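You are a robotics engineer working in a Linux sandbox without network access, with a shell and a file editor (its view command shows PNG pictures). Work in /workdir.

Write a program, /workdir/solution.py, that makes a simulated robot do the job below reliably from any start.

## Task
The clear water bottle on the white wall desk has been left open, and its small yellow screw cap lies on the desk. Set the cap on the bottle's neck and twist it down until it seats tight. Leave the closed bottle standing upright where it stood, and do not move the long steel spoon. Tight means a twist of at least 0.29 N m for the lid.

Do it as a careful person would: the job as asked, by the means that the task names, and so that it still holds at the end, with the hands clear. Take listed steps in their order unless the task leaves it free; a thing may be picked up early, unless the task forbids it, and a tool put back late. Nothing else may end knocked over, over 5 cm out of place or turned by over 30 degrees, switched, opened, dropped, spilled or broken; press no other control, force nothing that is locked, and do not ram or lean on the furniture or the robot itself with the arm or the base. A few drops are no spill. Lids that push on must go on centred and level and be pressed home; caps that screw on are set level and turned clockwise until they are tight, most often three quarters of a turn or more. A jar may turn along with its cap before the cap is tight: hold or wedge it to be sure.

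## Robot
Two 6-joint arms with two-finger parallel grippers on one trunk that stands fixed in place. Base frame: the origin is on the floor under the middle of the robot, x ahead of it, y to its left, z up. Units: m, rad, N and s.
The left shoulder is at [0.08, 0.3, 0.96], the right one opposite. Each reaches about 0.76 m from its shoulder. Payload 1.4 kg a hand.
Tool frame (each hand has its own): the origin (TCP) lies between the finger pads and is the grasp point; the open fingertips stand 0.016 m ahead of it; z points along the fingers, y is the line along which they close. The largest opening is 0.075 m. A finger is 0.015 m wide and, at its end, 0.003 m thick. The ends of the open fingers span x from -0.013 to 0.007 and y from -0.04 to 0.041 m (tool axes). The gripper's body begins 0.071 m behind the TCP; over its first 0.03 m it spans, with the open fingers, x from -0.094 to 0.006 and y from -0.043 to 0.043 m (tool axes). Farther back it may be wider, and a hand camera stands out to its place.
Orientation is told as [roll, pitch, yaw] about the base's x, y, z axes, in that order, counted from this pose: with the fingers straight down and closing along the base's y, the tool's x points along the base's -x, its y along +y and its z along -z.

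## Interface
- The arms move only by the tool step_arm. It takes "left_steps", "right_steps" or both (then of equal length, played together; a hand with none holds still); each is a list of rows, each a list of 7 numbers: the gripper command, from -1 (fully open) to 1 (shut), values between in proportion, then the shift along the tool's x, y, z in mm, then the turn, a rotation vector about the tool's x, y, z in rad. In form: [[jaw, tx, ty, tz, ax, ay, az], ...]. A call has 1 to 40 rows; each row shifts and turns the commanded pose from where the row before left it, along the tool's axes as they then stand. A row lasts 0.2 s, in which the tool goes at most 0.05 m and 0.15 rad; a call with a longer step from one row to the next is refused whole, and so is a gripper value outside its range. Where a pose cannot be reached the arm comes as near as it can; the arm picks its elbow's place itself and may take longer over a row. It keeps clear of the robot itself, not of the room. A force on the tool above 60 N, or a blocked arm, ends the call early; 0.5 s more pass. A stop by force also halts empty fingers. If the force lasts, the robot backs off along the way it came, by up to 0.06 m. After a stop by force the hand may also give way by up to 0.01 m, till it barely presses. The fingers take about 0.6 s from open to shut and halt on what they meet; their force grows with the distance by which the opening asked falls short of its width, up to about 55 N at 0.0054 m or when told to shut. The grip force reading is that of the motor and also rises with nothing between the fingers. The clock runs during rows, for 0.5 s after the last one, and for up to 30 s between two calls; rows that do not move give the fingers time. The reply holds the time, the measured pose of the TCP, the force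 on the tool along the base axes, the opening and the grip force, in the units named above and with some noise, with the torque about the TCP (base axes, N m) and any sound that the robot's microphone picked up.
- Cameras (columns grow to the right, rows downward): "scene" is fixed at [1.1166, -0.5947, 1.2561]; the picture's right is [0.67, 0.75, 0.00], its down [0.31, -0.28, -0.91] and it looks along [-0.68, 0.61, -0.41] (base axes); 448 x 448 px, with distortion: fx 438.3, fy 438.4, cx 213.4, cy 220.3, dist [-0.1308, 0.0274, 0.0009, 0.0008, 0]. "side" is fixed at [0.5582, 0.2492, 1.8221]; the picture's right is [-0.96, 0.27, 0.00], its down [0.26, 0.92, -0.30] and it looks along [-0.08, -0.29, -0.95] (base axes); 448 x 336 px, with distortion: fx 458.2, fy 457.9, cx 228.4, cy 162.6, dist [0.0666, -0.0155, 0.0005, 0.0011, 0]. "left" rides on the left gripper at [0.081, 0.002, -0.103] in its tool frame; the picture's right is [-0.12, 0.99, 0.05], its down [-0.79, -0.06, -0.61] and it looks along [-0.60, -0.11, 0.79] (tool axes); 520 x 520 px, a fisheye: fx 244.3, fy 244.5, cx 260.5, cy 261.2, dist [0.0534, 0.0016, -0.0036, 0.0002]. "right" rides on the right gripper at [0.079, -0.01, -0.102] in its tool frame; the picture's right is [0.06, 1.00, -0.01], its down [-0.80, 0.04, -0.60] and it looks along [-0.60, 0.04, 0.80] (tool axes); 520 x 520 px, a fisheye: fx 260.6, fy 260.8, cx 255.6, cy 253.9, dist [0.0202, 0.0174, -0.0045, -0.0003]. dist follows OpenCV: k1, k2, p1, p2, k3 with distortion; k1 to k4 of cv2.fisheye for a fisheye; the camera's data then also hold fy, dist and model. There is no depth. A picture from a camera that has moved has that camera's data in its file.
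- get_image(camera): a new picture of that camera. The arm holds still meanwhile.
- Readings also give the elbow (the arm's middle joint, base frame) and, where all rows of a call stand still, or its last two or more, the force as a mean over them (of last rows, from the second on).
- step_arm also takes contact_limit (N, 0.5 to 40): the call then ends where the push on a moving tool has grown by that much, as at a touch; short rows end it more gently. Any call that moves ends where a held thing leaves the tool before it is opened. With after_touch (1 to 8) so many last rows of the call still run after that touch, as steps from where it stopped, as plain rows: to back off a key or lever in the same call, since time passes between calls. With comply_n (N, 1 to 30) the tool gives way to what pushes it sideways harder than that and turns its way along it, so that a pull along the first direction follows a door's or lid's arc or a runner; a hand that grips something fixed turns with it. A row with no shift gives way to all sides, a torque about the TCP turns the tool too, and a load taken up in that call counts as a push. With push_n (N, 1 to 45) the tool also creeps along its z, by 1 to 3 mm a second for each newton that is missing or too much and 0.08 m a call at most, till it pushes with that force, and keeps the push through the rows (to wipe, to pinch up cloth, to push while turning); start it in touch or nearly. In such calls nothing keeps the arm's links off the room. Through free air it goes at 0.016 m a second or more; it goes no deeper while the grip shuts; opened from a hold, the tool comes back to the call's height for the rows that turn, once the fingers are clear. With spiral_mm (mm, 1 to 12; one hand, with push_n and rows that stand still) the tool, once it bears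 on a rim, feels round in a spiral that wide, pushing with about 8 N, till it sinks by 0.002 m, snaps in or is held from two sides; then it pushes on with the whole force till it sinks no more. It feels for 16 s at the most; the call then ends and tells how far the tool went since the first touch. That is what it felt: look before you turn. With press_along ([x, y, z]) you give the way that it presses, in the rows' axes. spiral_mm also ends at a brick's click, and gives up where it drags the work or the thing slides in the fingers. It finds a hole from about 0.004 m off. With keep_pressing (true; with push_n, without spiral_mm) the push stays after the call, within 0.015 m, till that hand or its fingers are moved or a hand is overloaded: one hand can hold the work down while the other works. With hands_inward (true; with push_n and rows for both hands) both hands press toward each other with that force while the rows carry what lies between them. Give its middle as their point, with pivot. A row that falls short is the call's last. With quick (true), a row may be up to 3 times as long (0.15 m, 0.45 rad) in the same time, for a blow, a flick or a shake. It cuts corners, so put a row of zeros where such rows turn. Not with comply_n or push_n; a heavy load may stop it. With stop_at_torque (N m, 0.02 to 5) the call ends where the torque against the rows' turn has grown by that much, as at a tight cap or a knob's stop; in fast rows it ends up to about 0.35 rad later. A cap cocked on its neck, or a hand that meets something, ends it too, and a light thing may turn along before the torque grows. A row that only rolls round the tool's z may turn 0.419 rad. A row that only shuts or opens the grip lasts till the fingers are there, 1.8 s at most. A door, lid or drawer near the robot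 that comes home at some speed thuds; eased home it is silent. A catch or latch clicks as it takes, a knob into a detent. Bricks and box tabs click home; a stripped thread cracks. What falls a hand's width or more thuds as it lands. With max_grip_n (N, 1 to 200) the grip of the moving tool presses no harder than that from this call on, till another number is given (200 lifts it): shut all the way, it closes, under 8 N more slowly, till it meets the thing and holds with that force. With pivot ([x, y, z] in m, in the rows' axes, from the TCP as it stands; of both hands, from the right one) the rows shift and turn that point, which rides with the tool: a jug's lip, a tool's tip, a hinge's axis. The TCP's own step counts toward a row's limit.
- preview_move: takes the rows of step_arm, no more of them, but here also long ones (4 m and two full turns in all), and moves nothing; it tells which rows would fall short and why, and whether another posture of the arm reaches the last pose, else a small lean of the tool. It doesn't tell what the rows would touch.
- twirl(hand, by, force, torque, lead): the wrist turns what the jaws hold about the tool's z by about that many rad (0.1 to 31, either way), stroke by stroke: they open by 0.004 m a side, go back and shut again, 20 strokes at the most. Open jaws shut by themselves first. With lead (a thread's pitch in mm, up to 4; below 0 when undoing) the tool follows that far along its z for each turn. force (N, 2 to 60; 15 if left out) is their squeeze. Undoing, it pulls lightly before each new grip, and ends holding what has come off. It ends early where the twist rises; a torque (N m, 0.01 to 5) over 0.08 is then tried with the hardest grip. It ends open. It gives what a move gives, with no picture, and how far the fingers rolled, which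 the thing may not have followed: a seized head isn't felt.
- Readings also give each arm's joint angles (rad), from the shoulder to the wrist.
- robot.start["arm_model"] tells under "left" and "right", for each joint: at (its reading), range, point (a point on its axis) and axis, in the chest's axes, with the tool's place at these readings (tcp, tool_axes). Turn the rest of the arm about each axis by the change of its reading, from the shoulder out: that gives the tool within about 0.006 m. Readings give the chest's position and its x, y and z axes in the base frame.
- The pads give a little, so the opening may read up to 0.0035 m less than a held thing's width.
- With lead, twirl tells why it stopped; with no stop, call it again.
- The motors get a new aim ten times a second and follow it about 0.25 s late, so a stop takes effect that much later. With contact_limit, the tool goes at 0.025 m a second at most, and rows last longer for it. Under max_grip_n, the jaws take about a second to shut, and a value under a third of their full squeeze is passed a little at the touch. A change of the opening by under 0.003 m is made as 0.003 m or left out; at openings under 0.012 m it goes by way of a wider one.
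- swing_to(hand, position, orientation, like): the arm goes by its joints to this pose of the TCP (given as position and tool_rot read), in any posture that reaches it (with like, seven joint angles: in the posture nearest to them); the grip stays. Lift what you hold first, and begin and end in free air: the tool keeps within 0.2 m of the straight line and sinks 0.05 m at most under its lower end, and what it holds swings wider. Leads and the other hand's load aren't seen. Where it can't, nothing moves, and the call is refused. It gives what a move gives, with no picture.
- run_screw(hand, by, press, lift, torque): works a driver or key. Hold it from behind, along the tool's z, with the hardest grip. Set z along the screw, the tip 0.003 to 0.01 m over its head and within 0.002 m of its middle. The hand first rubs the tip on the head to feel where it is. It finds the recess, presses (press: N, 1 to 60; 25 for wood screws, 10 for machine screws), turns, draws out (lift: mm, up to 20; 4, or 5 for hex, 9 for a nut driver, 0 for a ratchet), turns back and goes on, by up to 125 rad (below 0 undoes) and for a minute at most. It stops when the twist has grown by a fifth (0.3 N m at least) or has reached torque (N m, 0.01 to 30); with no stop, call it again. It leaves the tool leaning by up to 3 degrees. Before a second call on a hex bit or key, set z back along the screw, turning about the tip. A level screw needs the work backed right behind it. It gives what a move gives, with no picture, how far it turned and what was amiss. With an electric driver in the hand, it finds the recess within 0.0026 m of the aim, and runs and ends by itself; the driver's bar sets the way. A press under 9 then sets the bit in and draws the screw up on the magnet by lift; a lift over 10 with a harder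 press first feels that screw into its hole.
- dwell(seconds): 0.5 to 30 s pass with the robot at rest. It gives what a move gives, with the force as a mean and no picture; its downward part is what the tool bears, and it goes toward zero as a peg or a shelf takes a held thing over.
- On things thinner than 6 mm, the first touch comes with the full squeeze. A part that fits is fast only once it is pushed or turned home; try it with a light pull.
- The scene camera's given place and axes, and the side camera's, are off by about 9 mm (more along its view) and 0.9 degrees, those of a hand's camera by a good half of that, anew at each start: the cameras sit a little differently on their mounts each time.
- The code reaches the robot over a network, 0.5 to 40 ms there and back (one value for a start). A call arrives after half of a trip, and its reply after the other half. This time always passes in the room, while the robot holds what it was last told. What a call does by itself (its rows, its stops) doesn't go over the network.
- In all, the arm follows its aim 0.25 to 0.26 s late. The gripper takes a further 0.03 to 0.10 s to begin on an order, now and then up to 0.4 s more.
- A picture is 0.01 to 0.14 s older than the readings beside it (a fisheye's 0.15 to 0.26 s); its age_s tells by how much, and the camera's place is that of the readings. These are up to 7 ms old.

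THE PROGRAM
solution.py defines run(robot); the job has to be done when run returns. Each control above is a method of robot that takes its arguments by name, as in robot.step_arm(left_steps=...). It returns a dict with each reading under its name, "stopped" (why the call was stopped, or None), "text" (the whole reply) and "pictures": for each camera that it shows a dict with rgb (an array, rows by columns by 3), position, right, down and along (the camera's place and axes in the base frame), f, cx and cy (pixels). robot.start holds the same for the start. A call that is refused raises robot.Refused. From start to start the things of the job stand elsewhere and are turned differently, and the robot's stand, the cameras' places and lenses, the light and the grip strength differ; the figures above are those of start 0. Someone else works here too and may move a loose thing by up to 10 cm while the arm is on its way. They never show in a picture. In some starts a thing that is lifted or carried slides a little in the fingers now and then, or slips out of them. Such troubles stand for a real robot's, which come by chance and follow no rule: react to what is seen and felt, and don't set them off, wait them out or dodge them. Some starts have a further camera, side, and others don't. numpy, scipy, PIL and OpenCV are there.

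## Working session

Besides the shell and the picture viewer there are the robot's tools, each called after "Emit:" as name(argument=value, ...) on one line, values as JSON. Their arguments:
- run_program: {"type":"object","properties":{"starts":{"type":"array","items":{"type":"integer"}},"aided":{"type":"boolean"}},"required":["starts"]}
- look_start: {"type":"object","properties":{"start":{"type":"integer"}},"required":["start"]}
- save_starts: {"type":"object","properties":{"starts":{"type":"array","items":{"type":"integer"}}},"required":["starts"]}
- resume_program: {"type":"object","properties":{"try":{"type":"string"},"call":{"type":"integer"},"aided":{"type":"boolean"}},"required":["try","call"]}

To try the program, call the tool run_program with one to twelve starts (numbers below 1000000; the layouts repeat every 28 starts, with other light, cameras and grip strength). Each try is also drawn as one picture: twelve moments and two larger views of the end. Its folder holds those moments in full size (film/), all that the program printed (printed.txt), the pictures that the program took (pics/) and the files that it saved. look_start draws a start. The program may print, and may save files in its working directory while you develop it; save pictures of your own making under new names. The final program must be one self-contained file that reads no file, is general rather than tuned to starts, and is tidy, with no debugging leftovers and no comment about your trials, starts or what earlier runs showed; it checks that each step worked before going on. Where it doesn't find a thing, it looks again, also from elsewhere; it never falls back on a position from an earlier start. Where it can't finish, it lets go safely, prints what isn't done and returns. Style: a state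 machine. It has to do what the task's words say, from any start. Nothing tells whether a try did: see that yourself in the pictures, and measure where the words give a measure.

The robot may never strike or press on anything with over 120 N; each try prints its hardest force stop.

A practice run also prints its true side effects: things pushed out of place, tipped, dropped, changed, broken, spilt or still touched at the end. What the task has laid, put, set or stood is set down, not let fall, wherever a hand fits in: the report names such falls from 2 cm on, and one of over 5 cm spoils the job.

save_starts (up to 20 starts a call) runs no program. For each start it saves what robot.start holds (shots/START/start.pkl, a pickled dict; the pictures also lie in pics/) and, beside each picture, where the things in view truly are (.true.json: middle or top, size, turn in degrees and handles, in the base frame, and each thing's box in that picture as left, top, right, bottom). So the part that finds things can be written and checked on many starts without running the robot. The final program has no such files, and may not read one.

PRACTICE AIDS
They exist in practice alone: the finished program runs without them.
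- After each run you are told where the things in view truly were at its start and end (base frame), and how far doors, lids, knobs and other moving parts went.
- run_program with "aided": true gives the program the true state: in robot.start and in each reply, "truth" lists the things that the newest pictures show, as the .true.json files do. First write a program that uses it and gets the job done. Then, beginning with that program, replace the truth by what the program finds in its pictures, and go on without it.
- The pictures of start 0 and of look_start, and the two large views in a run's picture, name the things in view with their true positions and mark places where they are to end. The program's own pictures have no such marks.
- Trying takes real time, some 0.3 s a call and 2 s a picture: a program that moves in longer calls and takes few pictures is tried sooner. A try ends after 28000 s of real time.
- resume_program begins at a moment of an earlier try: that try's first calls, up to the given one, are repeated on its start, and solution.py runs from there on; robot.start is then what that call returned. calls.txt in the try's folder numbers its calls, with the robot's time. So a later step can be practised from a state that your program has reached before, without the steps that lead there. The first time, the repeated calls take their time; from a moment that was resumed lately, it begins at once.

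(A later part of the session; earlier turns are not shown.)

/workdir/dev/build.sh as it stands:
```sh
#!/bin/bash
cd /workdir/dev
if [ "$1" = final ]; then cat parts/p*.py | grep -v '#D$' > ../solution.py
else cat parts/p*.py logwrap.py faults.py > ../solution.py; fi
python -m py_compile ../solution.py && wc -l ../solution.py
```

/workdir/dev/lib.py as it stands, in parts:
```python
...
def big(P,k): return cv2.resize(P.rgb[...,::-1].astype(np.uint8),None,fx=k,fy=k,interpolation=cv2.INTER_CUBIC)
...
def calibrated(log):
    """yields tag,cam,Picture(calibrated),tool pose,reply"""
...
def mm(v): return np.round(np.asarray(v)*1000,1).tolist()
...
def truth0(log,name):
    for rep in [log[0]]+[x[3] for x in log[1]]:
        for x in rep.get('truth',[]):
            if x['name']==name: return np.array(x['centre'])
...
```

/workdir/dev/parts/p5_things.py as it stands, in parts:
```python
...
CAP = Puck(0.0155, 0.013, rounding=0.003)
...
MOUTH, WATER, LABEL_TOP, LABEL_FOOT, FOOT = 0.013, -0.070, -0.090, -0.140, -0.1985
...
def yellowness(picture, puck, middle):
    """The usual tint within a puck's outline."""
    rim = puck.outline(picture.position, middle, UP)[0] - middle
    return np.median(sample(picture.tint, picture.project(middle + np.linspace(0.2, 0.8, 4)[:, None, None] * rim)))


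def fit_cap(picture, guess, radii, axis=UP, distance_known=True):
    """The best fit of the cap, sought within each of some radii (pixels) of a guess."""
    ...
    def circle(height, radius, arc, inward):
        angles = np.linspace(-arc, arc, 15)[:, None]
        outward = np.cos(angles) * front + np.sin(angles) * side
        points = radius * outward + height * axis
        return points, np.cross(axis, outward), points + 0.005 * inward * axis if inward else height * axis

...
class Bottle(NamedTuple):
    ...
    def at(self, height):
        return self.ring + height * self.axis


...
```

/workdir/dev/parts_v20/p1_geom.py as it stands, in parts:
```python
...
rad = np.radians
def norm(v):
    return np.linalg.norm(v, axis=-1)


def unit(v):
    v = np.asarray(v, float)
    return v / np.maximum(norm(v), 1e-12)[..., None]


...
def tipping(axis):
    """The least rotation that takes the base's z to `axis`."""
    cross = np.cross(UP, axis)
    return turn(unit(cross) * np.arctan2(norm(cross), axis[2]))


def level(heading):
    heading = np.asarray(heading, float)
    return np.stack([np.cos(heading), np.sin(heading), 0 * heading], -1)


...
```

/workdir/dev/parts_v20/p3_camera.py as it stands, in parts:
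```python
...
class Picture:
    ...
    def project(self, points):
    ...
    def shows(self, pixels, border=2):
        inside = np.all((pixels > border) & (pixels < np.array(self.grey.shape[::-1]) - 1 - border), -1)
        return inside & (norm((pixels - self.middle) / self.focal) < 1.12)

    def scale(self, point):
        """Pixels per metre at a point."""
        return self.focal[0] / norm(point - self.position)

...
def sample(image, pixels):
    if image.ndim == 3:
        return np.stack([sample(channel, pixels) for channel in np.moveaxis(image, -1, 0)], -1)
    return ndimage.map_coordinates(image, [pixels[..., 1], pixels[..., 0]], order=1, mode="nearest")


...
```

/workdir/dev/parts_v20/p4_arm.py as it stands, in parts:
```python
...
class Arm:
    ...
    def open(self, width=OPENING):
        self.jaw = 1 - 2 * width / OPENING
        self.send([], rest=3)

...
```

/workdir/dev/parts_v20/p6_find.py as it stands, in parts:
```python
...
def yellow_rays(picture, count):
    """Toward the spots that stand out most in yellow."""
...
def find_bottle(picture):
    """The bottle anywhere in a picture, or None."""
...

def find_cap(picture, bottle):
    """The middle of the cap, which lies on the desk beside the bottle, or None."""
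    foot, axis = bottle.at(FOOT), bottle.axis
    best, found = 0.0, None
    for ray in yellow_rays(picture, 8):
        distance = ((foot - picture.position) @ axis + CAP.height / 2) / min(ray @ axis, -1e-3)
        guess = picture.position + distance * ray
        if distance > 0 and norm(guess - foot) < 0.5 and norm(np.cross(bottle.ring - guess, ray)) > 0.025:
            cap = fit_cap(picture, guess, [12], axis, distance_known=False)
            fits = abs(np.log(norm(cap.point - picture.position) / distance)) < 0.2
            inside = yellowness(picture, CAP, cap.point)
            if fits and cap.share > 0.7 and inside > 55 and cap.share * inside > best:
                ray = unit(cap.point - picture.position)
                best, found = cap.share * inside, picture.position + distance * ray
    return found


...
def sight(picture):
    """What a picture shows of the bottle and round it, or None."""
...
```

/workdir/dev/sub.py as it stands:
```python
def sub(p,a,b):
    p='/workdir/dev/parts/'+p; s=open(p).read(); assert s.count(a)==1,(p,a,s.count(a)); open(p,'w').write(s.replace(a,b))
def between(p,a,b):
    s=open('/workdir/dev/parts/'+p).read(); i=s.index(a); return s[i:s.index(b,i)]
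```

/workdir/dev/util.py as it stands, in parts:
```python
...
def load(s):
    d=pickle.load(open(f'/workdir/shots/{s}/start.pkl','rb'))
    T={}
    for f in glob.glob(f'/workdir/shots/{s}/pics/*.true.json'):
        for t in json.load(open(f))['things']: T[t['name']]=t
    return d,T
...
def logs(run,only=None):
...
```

Emit:
run_program(starts=[859820,106,123,542679,81,806987,24,726889], aided=true)

```text
start 859820: the program ran to its end; ended at 352 s after 293 calls; force stops 0; side effects: none; picture: runs/040_start859820/film.png
truly, at the start (base frame, m): water bottle middle [0.488, -0.135, 0.848], turned -40.0 degrees; long spoon middle [0.487, -0.551, 0.743], turned -9.0 degrees; lid middle [0.483, -0.351, 0.748], turned -89.0 degrees; earthenware pot middle [0.51, -0.69, 0.779], turned -117.0 degrees; clear tub middle [0.715, -0.571, 0.759], turned -76.0 degrees
truly, at the end (base frame, m): water bottle middle [0.491, -0.134, 0.848], turned -40.0 degrees; long spoon middle [0.487, -0.551, 0.743], turned -9.0 degrees; lid middle [0.491, -0.134, 0.951], turned 52.0 degrees
truly, parts that move: cardboard box left flap turns from -90 (shut) to 60 (open) degrees: 10.1 at the start, 10.1 to 10.1 on the way, 10.1 at the end; hamper lid turns from 0 (shut) to 60 (open) degrees: -0 at the start, -0 to -0 on the way, -0 at the end
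Done: the cap was turned by 277 degrees, until the twist read 0.75 N m, and the bottle stands where it stood.

start 106: the program ran to its end; ended at 289 s after 225 calls; force stops 0; side effects: none; picture: runs/040_start106/film.png
truly, at the start (base frame, m): water bottle middle [0.525, 0.261, 0.843], turned 29.0 degrees; long spoon middle [0.736, 0.015, 0.739], turned 42.0 degrees; lid middle [0.581, 0.14, 0.743], turned -38.0 degrees
truly, at the end (base frame, m): water bottle middle [0.53, 0.257, 0.843], turned 29.0 degrees; long spoon middle [0.736, 0.015, 0.739], turned 42.0 degrees; lid middle [0.53, 0.257, 0.947], turned -17.0 degrees
truly, parts that move: cardboard box left flap turns from -90 (shut) to 60 (open) degrees: 26.8 at the start, 26.8 to 26.8 on the way, 26.8 at the end; hamper lid turns from 0 (shut) to 60 (open) degrees: -0 at the start, -0 to -0 on the way, -0 at the end
Done: the cap was turned by 277 degrees, until the twist read 0.82 N m, and the bottle stands where it stood.

start 123: the program ran to its end; ended at 418 s after 355 calls; force stops 0; side effects: none; picture: runs/040_start123/film.png
truly, at the start (base frame, m): water bottle middle [0.462, 0.267, 0.838], turned 13.0 degrees; long spoon middle [0.763, -0.031, 0.734], turned 35.0 degrees; lid middle [0.622, 0.111, 0.738], turned -45.0 degrees
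truly, at the end (base frame, m): water bottle middle [0.464, 0.264, 0.838], turned 11.0 degrees; long spoon middle [0.763, -0.031, 0.734], turned 35.0 degrees; lid middle [0.464, 0.264, 0.942], turned 28.0 degrees
truly, parts that move: hamper lid turns from 0 (shut) to 60 (open) degrees: -0 at the start, -0 to -0 on the way, -0 at the end; cardboard box left flap turns from -90 (shut) to 60 (open) degrees: 13.1 at the start, 13.1 to 13.1 on the way, 13.1 at the end
Done: the cap was turned by 272 degrees, until the twist read 0.67 N m, and the bottle stands where it stood.

start 542679: the program ran to its end; ended at 285 s after 225 calls; force stops 0; side effects: none; picture: runs/040_start542679/film.png
truly, at the start (base frame, m): water bottle middle [0.462, 0.267, 0.838], turned 13.0 degrees; long spoon middle [0.763, -0.031, 0.734], turned 35.0 degrees; lid middle [0.622, 0.111, 0.738], turned -45.0 degrees
truly, at the end (base frame, m): water bottle middle [0.462, 0.265, 0.838], turned 12.0 degrees; long spoon middle [0.763, -0.031, 0.734], turned 35.0 degrees; lid middle [0.462, 0.265, 0.942], turned 29.0 degrees
truly, parts that move: hamper lid turns from 0 (shut) to 60 (open) degrees: -0 at the start, -0 to -0 on the way, -0 at the end; cardboard box left flap turns from -90 (shut) to 60 (open) degrees: 13.1 at the start, 13.1 to 13.1 on the way, 13.1 at the end
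Done: the cap was turned by 274 degrees, until the twist read 0.74 N m, and the bottle stands where it stood.

start 81: the program ran to its end; ended at 386 s after 302 calls; force stops 0; side effects: none; picture: runs/040_start81/film.png
truly, at the start (base frame, m): water bottle middle [0.571, 0.208, 0.854], turned 101.0 degrees; long spoon middle [0.795, -0.043, 0.75], turned 35.0 degrees; lid middle [0.656, 0.101, 0.754], turned -45.0 degrees
truly, at the end (base frame, m): water bottle middle [0.565, 0.209, 0.854], turned 99.0 degrees; long spoon middle [0.795, -0.043, 0.75], turned 35.0 degrees; lid middle [0.565, 0.209, 0.958], turned 9.0 degrees
truly, parts that move: cardboard box left flap turns from -90 (shut) to 60 (open) degrees: 36.8 at the start, 36.8 to 36.8 on the way, 36.8 at the end; hamper lid turns from 0 (shut) to 60 (open) degrees: -0 at the start, -0 to -0 on the way, -0 at the end
Done: the cap was turned by 277 degrees, until the twist read 0.69 N m, and the bottle stands where it stood.

start 806987: the program ran to its end; ended at 360 s after 280 calls; force stops 0; side effects: none; picture: runs/040_start806987/film.png
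truly, at the start (base frame, m): water bottle middle [0.456, 0.11, 0.853], turned -51.0 degrees; long spoon middle [0.69, -0.082, 0.749], turned 36.0 degrees; lid middle [0.548, 0.058, 0.753], turned -44.0 degrees
truly, at the end (base frame, m): water bottle middle [0.459, 0.112, 0.853], turned -50.0 degrees; long spoon middle [0.69, -0.082, 0.749], turned 36.0 degrees; lid middle [0.459, 0.112, 0.957], turned 2.0 degrees
truly, parts that move: cardboard box left flap turns from -90 (shut) to 60 (open) degrees: 51.6 at the start, 51.6 to 51.6 on the way, 51.6 at the end; hamper lid turns from 0 (shut) to 60 (open) degrees: -0 at the start, -0 to -0 on the way, -0 at the end
Done: the cap was turned by 276 degrees, until the twist read 0.65 N m, and the bottle stands where it stood.

start 24: the program ran to its end; ended at 399 s after 303 calls; force stops 0; side effects: none; picture: runs/040_start24/film.png
truly, at the start (base frame, m): water bottle middle [0.488, -0.135, 0.848], turned -40.0 degrees; long spoon middle [0.487, -0.551, 0.743], turned -9.0 degrees; lid middle [0.483, -0.351, 0.748], turned -89.0 degrees; earthenware pot middle [0.51, -0.69, 0.779], turned -117.0 degrees; clear tub middle [0.715, -0.571, 0.759], turned -76.0 degrees
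truly, at the end (base frame, m): water bottle middle [0.489, -0.133, 0.848], turned -40.0 degrees; long spoon middle [0.487, -0.551, 0.743], turned -9.0 degrees; lid middle [0.489, -0.133, 0.951], turned 52.0 degrees
truly, parts that move: cardboard box left flap turns from -90 (shut) to 60 (open) degrees: 10.1 at the start, 10.1 to 10.1 on the way, 10.1 at the end; hamper lid turns from 0 (shut) to 60 (open) degrees: -0 at the start, -0 to -0 on the way, -0 at the end
Trouble: the cap is not where it was
Done: the cap was turned by 272 degrees, until the twist read 0.73 N m, and the bottle stands where it stood.

start 726889: the program ran to its end; ended at 619 s after 459 calls; force stops 0; side effects: none; picture: runs/040_start726889/film.png
truly, at the start (base frame, m): water bottle middle [0.65, 0.102, 0.842], turned 87.0 degrees; long spoon middle [0.699, -0.117, 0.737], turned 30.0 degrees; lid middle [0.572, 0.037, 0.742], turned -50.0 degrees; earthenware pot middle [0.816, -0.197, 0.773], turned 1.0 degrees
truly, at the end (base frame, m): water bottle middle [0.654, 0.103, 0.842], turned 83.0 degrees; long spoon middle [0.699, -0.117, 0.737], turned 30.0 degrees; lid middle [0.654, 0.103, 0.945], turned -18.0 degrees
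truly, parts that move: cardboard box left flap turns from -90 (shut) to 60 (open) degrees: 50.8 at the start, 50.8 to 50.8 on the way, 50.8 at the end; hamper lid turns from 0 (shut) to 60 (open) degrees: -0 at the start, -0 to -0 on the way, -0 at the end
Trouble: the left arm was stopped: stopped in row 6 (left hand): the held thing left the tool; the commanded pose is now the measured one
Done: the cap was turned by 277 degrees, until the twist read 0.77 N m, and the bottle stands where it stood.
```

```bash
cd /workdir && dev/build.sh final; for d in runs/040_*/; do echo $d presses $(grep -c '^seat_cap' $d/trace.txt) tilt $(grep "T: b" $d/trace.txt | sed 's/.*b\[[^]]*\] t\([0-9]*\).*/\1/' | sort -n | uniq -c | awk '{printf "%s:%s ",$2,$1}'); done; grep -B22 -A3 TROUBLE runs/040_start24/trace.txt | cut -c1-160; grep -A400 '^bring_cap' runs/040_start726889/trace.txt | grep "gauge\|^[a-z]" | cut -c1-110 | head -70
```

```text
1484 ../solution.py
runs/040_start106/ presses 1 tilt 0:13 1:3
runs/040_start123/ presses 6 tilt 0:27 1:7 2:5
runs/040_start24/ presses 4 tilt 0:26 1:5 2:1
runs/040_start542679/ presses 1 tilt 0:8 1:1 2:7
runs/040_start726889/ presses 6 tilt 0:44 1:7 2:5 3:2
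runs/040_start806987/ presses 1 tilt 0:13 1:17
runs/040_start81/ presses 2 tilt 0:16 1:13
runs/040_start859820/ presses 4 tilt 0:25 1:5 2:1
rise
survey
 sight left 0 [474.2, -146.9, 927.2] 0.64 False [-13.6, -215.3, -191.3]
 sight right 0 [480.1, -140.7, 932.3] 0.49 False [-5.4, -219.3, -192.0]
 sight right 1 [489.2, -141.0, 934.5] 0.54 False [-1.9, -219.5, -194.0]
study
  bottle [-4.1, 1.9, 2.5] 0.57 [0.3, 1.0] False T: b[488.0, -135.0, 848.0] t0 y-40.0 | lid[-5.0, -216.0, -192.5] t0 y-89.0
plan
 plan [485.6, -137.2, 937.8] [496.1, 121.9, 746.9] 0.0 [0.0, 0.0, 0.0] 38.0
pick_cap
  cap [2.5, 43.5, -51.0] 0.51 [-3.4, 0.6]
TROUBLE the cap is not where it was T: b[488.0, -135.0, 848.0] t0 y-40.0 | lid[-5.0, -216.0, -192.5] t0 y-89.0
recover
survey
 sight right 0 [492.0, -129.5, 924.6] 0.52 False [-11.5, -218.5, -192.3]
bring_cap
  gauge [-0.1, 1.4, 34.1] T: b[572.0, 162.0, 842.0] t0 y87.0 | lid[0.0, 2.0, 35.5] t3 y-105.0
line_up
  gauge [-0.1, 1.4, 34.1] T: b[572.0, 162.0, 842.0] t0 y87.0 | lid[0.0, 2.0, 35.5] t3 y-105.0
  gauge [0.4, -0.2, 24.0] T: b[572.0, 162.0, 842.0] t0 y87.0 | lid[0.0, 0.0, 24.5] t2 y-105.0
  gauge [1.5, -0.3, 24.7] T: b[572.0, 162.0, 842.0] t0 y87.0 | lid[1.0, 0.0, 25.5] t2 y-105.0
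seat_cap
  gauge [5.8, -1.1, 19.6] T: b[572.0, 162.0, 842.0] t0 y87.0 | lid[5.0, -1.0, 20.5] t2 y-105.0
line_up
  gauge [3.9, -1.1, 22.2] T: b[572.0, 162.0, 842.0] t0 y87.0 | lid[4.0, -1.0, 23.5] t2 y-105.0
  gauge [-0.1, 0.0, 24.0] T: b[572.0, 162.0, 842.0] t0 y87.0 | lid[0.0, 0.0, 24.5] t2 y-104.0
  gauge [-0.8, 1.6, 22.7] T: b[572.0, 162.0, 842.0] t0 y87.0 | lid[-1.0, 2.0, 23.5] t1 y-104.0
seat_cap
  gauge [1.5, 1.3, 18.9] T: b[572.0, 162.0, 842.0] t0 y87.0 | lid[1.0, 2.0, 20.5] t2 y-104.0
line_up
  gauge [-1.8, 2.0, 21.8] T: b[572.0, 162.0, 842.0] t0 y87.0 | lid[-2.0, 3.0, 23.5] t1 y-104.0
  gauge [0.4, 1.9, 25.6] T: b[572.0, 162.0, 842.0] t0 y87.0 | lid[0.0, 2.0, 26.5] t2 y-104.0
  gauge [0.4, 1.9, 25.8] T: b[572.0, 162.0, 842.0] t0 y87.0 | lid[0.0, 2.0, 26.5] t2 y-104.0
  gauge [-0.2, 0.1, 25.7] T: b[572.0, 162.0, 842.0] t0 y87.0 | lid[0.0, 1.0, 26.5] t2 y-105.0
  gauge [-1.9, -0.6, 25.3] T: b[572.0, 162.0, 842.0] t0 y87.0 | lid[-2.0, 0.0, 26.5] t1 y-105.0
seat_cap
  gauge [-1.5, -1.1, 19.5] T: b[572.0, 162.0, 842.0] t0 y87.0 | lid[-2.0, -1.0, 20.5] t1 y-105.0
line_up
  gauge [-4.8, -1.4, 25.7] T: b[572.0, 162.0, 842.0] t0 y87.0 | lid[-5.0, -1.0, 26.5] t1 y-105.0
  gauge [-0.5, -2.0, 25.3] T: b[572.0, 162.0, 842.0] t0 y87.0 | lid[0.0, -2.0, 26.5] t2 y-105.0
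  gauge [0.7, 0.4, 25.0] T: b[572.0, 162.0, 842.0] t0 y87.0 | lid[1.0, 1.0, 26.5] t2 y-104.0
  gauge [2.4, 0.2, 26.0] T: b[572.0, 162.0, 842.0] t0 y87.0 | lid[2.0, 0.0, 27.5] t2 y-104.0
seat_cap
  gauge [5.0, -0.6, 19.4] T: b[572.0, 162.0, 842.0] t0 y87.0 | lid[5.0, 0.0, 20.5] t2 y-104.0
line_up
  gauge [3.8, -0.3, 22.6] T: b[572.0, 162.0, 842.0] t0 y87.0 | lid[4.0, 0.0, 23.5] t2 y-104.0
  gauge [-0.1, 0.4, 26.7] T: b[572.0, 162.0, 842.0] t0 y87.0 | lid[0.0, 1.0, 27.5] t1 y-104.0
  gauge [1.8, 0.1, 28.2] T: b[572.0, 162.0, 842.0] t0 y87.0 | lid[2.0, 1.0, 29.5] t2 y-104.0
seat_cap
  gauge [6.0, -1.1, 19.3] T: b[572.0, 162.0, 842.0] t0 y87.0 | lid[6.0, -1.0, 20.5] t2 y-104.0
line_up
  gauge [4.5, -0.7, 24.0] T: b[572.0, 162.0, 842.0] t0 y87.0 | lid[4.0, 0.0, 24.5] t2 y-104.0
  gauge [-0.3, -0.0, 26.5] T: b[572.0, 162.0, 842.0] t0 y87.0 | lid[0.0, 0.0, 27.5] t1 y-104.0
seat_cap
  gauge [0.4, -0.5, 12.6] T: b[573.0, 162.0, 842.0] t0 y87.0 | lid[0.0, 1.0, 14.5] t0 y-104.0
hold_bottle
twist
regrip
twist
regrip
twist
regrip
twist
regrip
twist
regrip
twist
let_go
study
plan
put_back
carry [78.3, -59.5, 1.7] 50.0
study
plan
leave
```

```bash
cd /workdir/dev && cat > t93.py <<'E'
from lib import *
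ims=[]
for n,(tag,c,P,T,rep) in enumerate(calibrated(logs(40,24)[24])):
    if tag=='study' and not ims:
        b=find_bottle(P); cap=find_cap(P,b); print(mm(b.ring),cap)
        im=big(P,1.5)
        if cap is not None:
            f=fit_cap(P,cap,[12],b.axis,False); print(f.share,yellowness(P,CAP,f.point),P.project(cap),P.scale(cap)*0.031)
            cv2.circle(im,tuple((P.project(cap)*1.5).astype(int)),25,(0,0,255),2)
        ims.append(im[::-1,::-1])
    if tag=='pick_cap': ims.append(big(P,1.5)[::-1,::-1]); break
cv2.imwrite('/tmp/v93.png',np.hstack(ims))
E
python3 t93.py
```

```text
[485.7, -138.7, 936.2] [0.49507988 0.11767591 0.74066116]
0.6986301369863014 89.683716 [386.82145183 140.7814386 ] 14.35193640883792
```

View /tmp/v93.png

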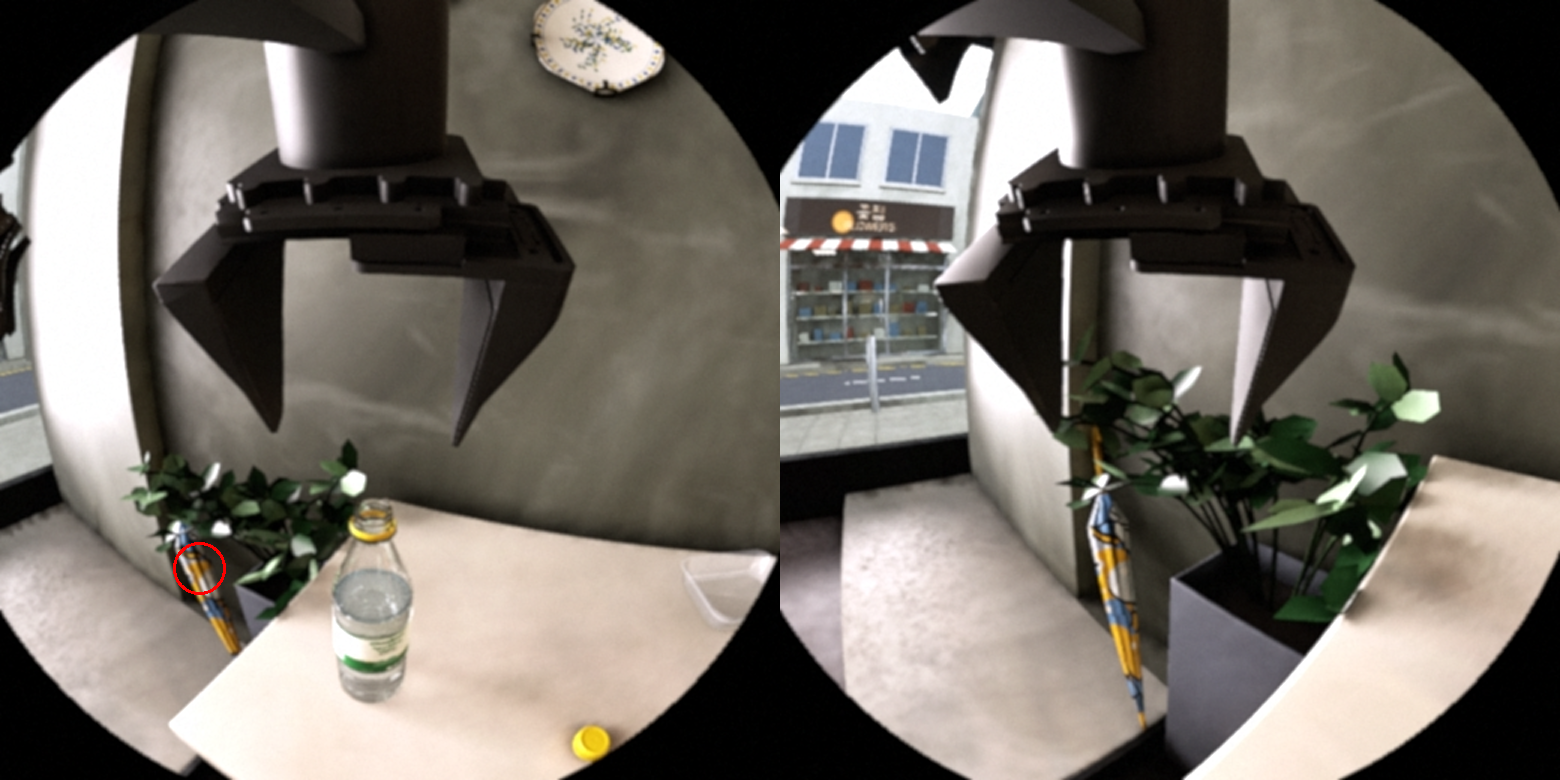

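```bash
cd /workdir/dev; cat > t94.py <<'E'
import os; os.environ['OMP_NUM_THREADS']=os.environ['OPENBLAS_NUM_THREADS']='1'
from lib import *
from multiprocessing import Pool
cv2.setNumThreads(1)
J=sorted((int(d.split('/')[-1][:3]),int(d.split('_start')[1])) for d in glob.glob('/workdir/runs/0*_start*') if os.path.exists(d+'/part0000.pkl') and int(d.split('/')[-1][:3]) in (16,17,18,27,28,29,30,31,34,35,40))
def one(j):
    run,s=j; R=[]
    st,lg=pickle.load(open(f'/workdir/runs/{run:03d}_start{s}/part0000.pkl','rb')); log=(st,lg)
    true=truth0(log,'lid')-truth0(log,'water bottle')
    for n,(tag,c,P,T,rep) in enumerate(calibrated(log)):
        if tag in('shift_bottle','pick_cap'): break
        if tag not in('survey','study'): continue
        b=find_bottle(P)
        if b is None: continue
        foot,axis=b.at(FOOT),b.axis
        circle=level(rad(np.arange(0,360,10)))@tipping(axis).T
        for ray in yellow_rays(P,8):
            d=((foot-P.position)@axis+CAP.height/2)/min(ray@axis,-1e-3); g=P.position+d*ray
            if d>0 and norm(g-foot)<0.5 and norm(np.cross(b.ring-g,ray))>0.025:
                cap=fit_cap(P,g,[12],axis,distance_known=False); sz=abs(np.log(norm(cap.point-P.position)/d)); ins=yellowness(P,CAP,cap.point)
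                if sz<0.35 and cap.share>0.5 and ins>45:
                    p=P.position+d*unit(cap.point-P.position)
                    px=P.project(p)+0.028*P.scale(p)*level(rad(np.arange(0,360,10)))[:,:2]; px=px[P.shows(px)]
                    gr=sample(P.grey,px) if len(px) else np.zeros(1); q=np.percentile(gr,[25,50,75])
                    e=norm(((p-b.ring)@tipping(axis)-true)[:2])
                    R.append([run,s,n,e<0.04,sz<0.2 and cap.share>0.7 and ins>55,cap.share,ins,*q,np.median(sample(P.grey,P.project(foot+0.055*circle)))])
    return R
if __name__=='__main__':
    R=np.array(sum(Pool(2).map(one,J,1),[]),float); pickle.dump(R,open('t94.pkl','wb'))
    T=R[(R[:,3]==1)&(R[:,4]==1)]; F=R[R[:,3]==0]; print(len(J),len(T),len(F),F[:,4].sum())
    for name,f in (('q25/q75',lambda r:r[:,7]/r[:,9]),('q50/desk',lambda r:r[:,8]/r[:,10])):
        print(name,'true',np.percentile(f(T),[0,0.5,1,2,5,50]).round(2),'false',np.percentile(f(F),[5,50,75,90,95,100]).round(2),'accepted false',f(F[F[:,4]==1]).round(2))
E
time python3 t94.py
```

```text
108 388 71 3.0
q25/q75 true [0.56 0.72 0.74 0.76 0.8  0.92] false [0.09 0.35 0.42 0.54 0.61 0.73] accepted false [0.54 0.39 0.42]
q50/desk true [0.73 0.76 0.77 0.79 0.81 0.95] false [0.19 0.34 0.44 0.61 0.73 1.48] accepted false [0.31 0.18 0.18]
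real	9m9.101s
user	15m55.814s
sys	0m20.198s
```

```bash
cd /workdir/dev && python3 - <<'E'
from sub import *
sub('p6_find.py','''def find_cap(picture, bottle):
''','''def on_plain_ground(picture, point):
    """Whether it is about evenly bright round a point, as it is round a small thing on the desk."""
    around = picture.project(point) + 0.028 * picture.scale(point) * level(rad(np.arange(0, 360, 10)))[:, :2]
    greys = sample(picture.grey, around)[picture.shows(around)]
    return len(greys) > 0 and np.percentile(greys, 25) > 0.6 * np.percentile(greys, 75)


def find_cap(picture, bottle):
''')
sub('p6_find.py','''            fits = abs(np.log(norm(cap.point - picture.position) / distance)) < 0.2
''','''            fits = abs(np.log(norm(cap.point - picture.position) / distance)) < 0.2
            fits = fits and on_plain_ground(picture, cap.point)
''')
E
cat > t95.py <<'E'
import os; os.environ['OMP_NUM_THREADS']=os.environ['OPENBLAS_NUM_THREADS']='1'
from lib import *
from multiprocessing import Pool
cv2.setNumThreads(1)
R=pickle.load(open('t94.pkl','rb')); T=R[(R[:,3]==1)&(R[:,4]==1)]; T=T[np.argsort(T[:,7]/T[:,9])][:14]; F=R[(R[:,3]==0)&(R[:,4]==1)]
def one(r):
    run,s,k=map(int,r[:3]); log=pickle.load(open(f'/workdir/runs/{run:03d}_start{s}/part0000.pkl','rb'))
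    true=truth0(log,'lid')-truth0(log,'water bottle')
    for n,(tag,c,P,_,rep) in enumerate(calibrated(log)):
        if n==k:
            a=sight(P).aside; return int(r[3]),None if a is None else round(1000*norm((a-true)[:2]))
if __name__=='__main__': print(Pool(2).map(one,[*T,*F]))
E
python3 t95.py; ./build.sh final; cd ..; awk 'length>120' solution.py; grep -n "#D\|D(\|truth\|open(.*'\|pickle" solution.py; python3 -m pyflakes solution.py 2>/dev/null; cp solution.py dev/final_v21.py; rm -rf dev/parts_v21; cp -r dev/parts dev/parts_v21
```

```text
[(1, None), (1, 3), (1, 7), (1, 11), (1, 4), (1, 8), (1, 6), (1, 10), (1, 7), (1, 4), (1, 6), (1, 9), (1, 4), (1, 12), (0, 4), (0, None), (0, None)]
1492 ../solution.py
```

Emit:
run_program(starts=[807060,849132,858088,367028,249432,753846,513051,876067,421237,677093,191992,182378])

```text
start 807060: the program ran to its end; ended at 348 s after 265 calls; force stops 0; side effects: none; picture: runs/041_start807060/film.png
truly, at the start (base frame, m): water bottle middle [0.546, 0.188, 0.855], turned 7.0 degrees; long spoon middle [0.74, -0.06, 0.751], turned 34.0 degrees; lid middle [0.601, 0.084, 0.755], turned -46.0 degrees
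truly, at the end (base frame, m): water bottle middle [0.546, 0.189, 0.855], turned 7.0 degrees; long spoon middle [0.74, -0.06, 0.751], turned 34.0 degrees; lid middle [0.546, 0.189, 0.959], turned -23.0 degrees
truly, parts that move: cardboard box left flap turns from -90 (shut) to 60 (open) degrees: 50.9 at the start, 50.9 to 50.9 on the way, 50.9 at the end; hamper lid turns from 0 (shut) to 60 (open) degrees: -0 at the start, -0 to -0 on the way, -0 at the end
Done: the cap was turned by 276 degrees, until the twist read 0.75 N m, and the bottle stands where it stood.

start 849132: the program ran to its end; ended at 350 s after 262 calls; force stops 0; side effects: none; picture: runs/041_start849132/film.png
truly, at the start (base frame, m): water bottle middle [0.478, 0.316, 0.841], turned -68.0 degrees; long spoon middle [0.792, 0.018, 0.737], turned 39.0 degrees
truly, at the end (base frame, m): water bottle middle [0.478, 0.316, 0.841], turned -71.0 degrees; long spoon middle [0.792, 0.018, 0.737], turned 39.0 degrees; lid middle [0.478, 0.316, 0.945], turned 32.0 degrees
truly, parts that move: cardboard box left flap turns from -90 (shut) to 60 (open) degrees: 50.7 at the start, 50.7 to 50.7 on the way, 50.7 at the end; hamper lid turns from 0 (shut) to 60 (open) degrees: -0 at the start, -0 to -0 on the way, -0 at the end
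Done: the cap was turned by 276 degrees, until the twist read 0.75 N m, and the bottle stands where it stood.

start 858088: the program ran to its end; ended at 266 s after 210 calls; force stops 0; side effects: none; picture: runs/041_start858088/film.png
truly, at the start (base frame, m): water bottle middle [0.511, 0.193, 0.843], turned 108.0 degrees; long spoon middle [0.779, -0.141, 0.739], turned 29.0 degrees; lid middle [0.656, 0.016, 0.743], turned -51.0 degrees
truly, at the end (base frame, m): water bottle middle [0.511, 0.191, 0.843], turned 107.0 degrees; long spoon middle [0.779, -0.141, 0.739], turned 29.0 degrees; lid middle [0.511, 0.191, 0.947], turned 22.0 degrees
truly, parts that move: cardboard box left flap turns from -90 (shut) to 60 (open) degrees: 34.9 at the start, 34.9 to 34.9 on the way, 34.9 at the end; hamper lid turns from 0 (shut) to 60 (open) degrees: -0 at the start, -0 to -0 on the way, -0 at the end
Done: the cap was turned by 273 degrees, until the twist read 0.69 N m, and the bottle stands where it stood.

start 367028: the program ran to its end; ended at 356 s after 267 calls; force stops 0; side effects: none; picture: runs/041_start367028/film.png
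truly, at the start (base frame, m): water bottle middle [0.478, 0.316, 0.841], turned -68.0 degrees; long spoon middle [0.792, 0.018, 0.737], turned 39.0 degrees
truly, at the end (base frame, m): water bottle middle [0.48, 0.315, 0.841], turned -68.0 degrees; long spoon middle [0.792, 0.018, 0.737], turned 39.0 degrees; lid middle [0.48, 0.315, 0.945], turned 31.0 degrees
truly, parts that move: cardboard box left flap turns from -90 (shut) to 60 (open) degrees: 50.7 at the start, 50.7 to 50.7 on the way, 50.7 at the end; hamper lid turns from 0 (shut) to 60 (open) degrees: -0 at the start, -0 to -0 on the way, -0 at the end
Done: the cap was turned by 278 degrees, until the twist read 0.82 N m, and the bottle stands where it stood.

start 249432: the program ran to its end; ended at 465 s after 337 calls; force stops 0; side effects: none; picture: runs/041_start249432/film.png
truly, at the start (base frame, m): water bottle middle [0.584, 0.259, 0.846], turned -156.0 degrees; long spoon middle [0.769, 0.021, 0.742], turned 40.0 degrees; lid middle [0.616, 0.149, 0.746], turned -40.0 degrees
truly, at the end (base frame, m): water bottle middle [0.578, 0.26, 0.846], turned -159.0 degrees; long spoon middle [0.769, 0.021, 0.742], turned 40.0 degrees; lid middle [0.578, 0.26, 0.95], turned 29.0 degrees
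truly, parts that move: cardboard box left flap turns from -90 (shut) to 60 (open) degrees: 15 at the start, 15 to 15 on the way, 15 at the end; hamper lid turns from 0 (shut) to 60 (open) degrees: -0 at the start, -0 to -0 on the way, -0 at the end
Trouble: the left arm was stopped: stopped in row 7 (left hand): the held thing left the tool; the commanded pose is now the measured one
Done: the cap was turned by 273 degrees, until the twist read 0.71 N m, and the bottle stands where it stood.

start 753846: the program ran to its end; ended at 275 s after 216 calls; force stops 0; side effects: none; picture: runs/041_start753846/film.png
truly, at the start (base frame, m): water bottle middle [0.525, 0.261, 0.841], turned -39.0 degrees; long spoon middle [0.771, -0.002, 0.737], turned 38.0 degrees; lid middle [0.623, 0.132, 0.741], turned -42.0 degrees
truly, at the end (base frame, m): water bottle middle [0.525, 0.259, 0.841], turned -40.0 degrees; long spoon middle [0.771, -0.002, 0.737], turned 38.0 degrees; lid middle [0.525, 0.259, 0.945], turned 26.0 degrees
truly, parts that move: cardboard box left flap turns from -90 (shut) to 60 (open) degrees: 35.6 at the start, 35.6 to 35.6 on the way, 35.6 at the end; hamper lid turns from 0 (shut) to 60 (open) degrees: -0 at the start, -0 to -0 on the way, -0 at the end
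Done: the cap was turned by 277 degrees, until the twist read 0.81 N m, and the bottle stands where it stood.

start 513051: the program ran to its end; ended at 405 s after 311 calls; force stops 0; side effects: none; picture: runs/041_start513051/film.png
truly, at the start (base frame, m): water bottle middle [0.579, 0.096, 0.844], turned -77.0 degrees; long spoon middle [0.766, -0.108, 0.74], turned 30.0 degrees; lid middle [0.638, 0.046, 0.744], turned -50.0 degrees
truly, at the end (base frame, m): water bottle middle [0.58, 0.099, 0.844], turned -76.0 degrees; long spoon middle [0.766, -0.108, 0.74], turned 30.0 degrees; lid middle [0.58, 0.099, 0.948], turned -5.0 degrees
truly, parts that move: cardboard box left flap turns from -90 (shut) to 60 (open) degrees: 20.4 at the start, 20.4 to 20.4 on the way, 20.4 at the end; hamper lid turns from 0 (shut) to 60 (open) degrees: -0 at the start, -0 to -0 on the way, -0 at the end
Done: the cap was turned by 280 degrees, until the twist read 0.83 N m, and the bottle stands where it stood.

start 876067: the program ran to its end; ended at 288 s after 220 calls; force stops 0; side effects: none; picture: runs/041_start876067/film.png
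truly, at the start (base frame, m): water bottle middle [0.553, 0.21, 0.84], turned -153.0 degrees; long spoon middle [0.742, -0.057, 0.735], turned 34.0 degrees; lid middle [0.603, 0.087, 0.74], turned -46.0 degrees
truly, at the end (base frame, m): water bottle middle [0.55, 0.208, 0.84], turned -154.0 degrees; long spoon middle [0.742, -0.057, 0.735], turned 34.0 degrees; lid middle [0.55, 0.208, 0.943], turned -24.0 degrees
truly, parts that move: cardboard box left flap turns from -90 (shut) to 60 (open) degrees: 33.6 at the start, 33.6 to 33.6 on the way, 33.6 at the end; hamper lid turns from 0 (shut) to 60 (open) degrees: -0 at the start, -0 to -0 on the way, -0 at the end
Done: the cap was turned by 267 degrees, until the twist read 0.66 N m, and the bottle stands where it stood.

start 421237: the program ran to its end; ended at 349 s after 266 calls; force stops 0; side effects: none; picture: runs/041_start421237/film.png
truly, at the start (base frame, m): water bottle middle [0.505, 0.233, 0.851], turned 64.0 degrees; long spoon middle [0.733, 0.01, 0.747], turned 40.0 degrees; lid middle [0.581, 0.14, 0.751], turned -40.0 degrees
truly, at the end (base frame, m): water bottle middle [0.499, 0.237, 0.851], turned 63.0 degrees; long spoon middle [0.733, 0.01, 0.747], turned 40.0 degrees; lid middle [0.499, 0.237, 0.955], turned 33.0 degrees
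truly, parts that move: cardboard box left flap turns from -90 (shut) to 60 (open) degrees: 25.3 at the start, 25.3 to 25.3 on the way, 25.3 at the end; hamper lid turns from 0 (shut) to 60 (open) degrees: -0 at the start, -0 to -0 on the way, -0 at the end
Done: the cap was turned by 275 degrees, until the twist read 0.66 N m, and the bottle stands where it stood.

start 677093: the program ran to its end; ended at 407 s after 306 calls; force stops 0; side effects: none; picture: runs/041_start677093/film.png
truly, at the start (base frame, m): water bottle middle [0.571, 0.208, 0.854], turned 101.0 degrees; long spoon middle [0.795, -0.043, 0.75], turned 35.0 degrees; lid middle [0.656, 0.101, 0.754], turned -45.0 degrees
truly, at the end (base frame, m): water bottle middle [0.568, 0.209, 0.854], turned 100.0 degrees; long spoon middle [0.795, -0.043, 0.75], turned 35.0 degrees; lid middle [0.568, 0.209, 0.958], turned 9.0 degrees
truly, parts that move: cardboard box left flap turns from -90 (shut) to 60 (open) degrees: 36.8 at the start, 36.8 to 36.8 on the way, 36.8 at the end; hamper lid turns from 0 (shut) to 60 (open) degrees: -0 at the start, -0 to -0 on the way, -0 at the end
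Done: the cap was turned by 277 degrees, until the twist read 0.70 N m, and the bottle stands where it stood.

start 191992: the program ran to its end; ended at 272 s after 208 calls; force stops 0; side effects: none; picture: runs/041_start191992/film.png
truly, at the start (base frame, m): water bottle middle [0.488, -0.135, 0.848], turned -40.0 degrees; long spoon middle [0.487, -0.551, 0.743], turned -9.0 degrees; lid middle [0.483, -0.351, 0.748], turned -89.0 degrees; earthenware pot middle [0.51, -0.69, 0.779], turned -117.0 degrees; clear tub middle [0.715, -0.571, 0.759], turned -76.0 degrees
truly, at the end (base frame, m): water bottle middle [0.488, -0.134, 0.848], turned -41.0 degrees; long spoon middle [0.487, -0.551, 0.743], turned -9.0 degrees; lid middle [0.488, -0.134, 0.951], turned 51.0 degrees
truly, parts that move: cardboard box left flap turns from -90 (shut) to 60 (open) degrees: 10.1 at the start, 10.1 to 10.1 on the way, 10.1 at the end; hamper lid turns from 0 (shut) to 60 (open) degrees: -0 at the start, -0 to -0 on the way, -0 at the end
Done: the cap was turned by 275 degrees, until the twist read 0.64 N m, and the bottle stands where it stood.

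start 182378: the program ran to its end; ended at 393 s after 303 calls; force stops 0; side effects: none; picture: runs/041_start182378/film.png
truly, at the start (base frame, m): water bottle middle [0.612, 0.228, 0.855], turned 11.0 degrees; long spoon middle [0.758, -0.08, 0.75], turned 33.0 degrees; lid middle [0.623, 0.067, 0.755], turned -47.0 degrees
truly, at the end (base frame, m): water bottle middle [0.605, 0.227, 0.855], turned 9.0 degrees; long spoon middle [0.758, -0.08, 0.75], turned 33.0 degrees; lid middle [0.605, 0.227, 0.958], turned -3.0 degrees
truly, parts that move: cardboard box left flap turns from -90 (shut) to 60 (open) degrees: 13.1 at the start, 13.1 to 13.1 on the way, 13.1 at the end; hamper lid turns from 0 (shut) to 60 (open) degrees: -0 at the start, -0 to -0 on the way, -0 at the end
Done: the cap was turned by 274 degrees, until the twist read 0.79 N m, and the bottle stands where it stood.
```

```bash
cd /workdir; grep -n -i "stop\|max_grip" runs/041_start249432/calls.txt | cut -c1-160 | head; head -3 runs/041_start249432/calls.txt | cut -c1-200; ls runs/041_start249432/film
```

```text
1 3.2 s step_arm
2 5.5 s step_arm
3 10.0 s step_arm
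00_0s.png
01_36s.png
02_56s.png
03_83s.png
04_115s.png
05_146s.png
06_178s.png
07_223s.png
08_263s.png
09_327s.png
10_384s.png
11_465s.png
```

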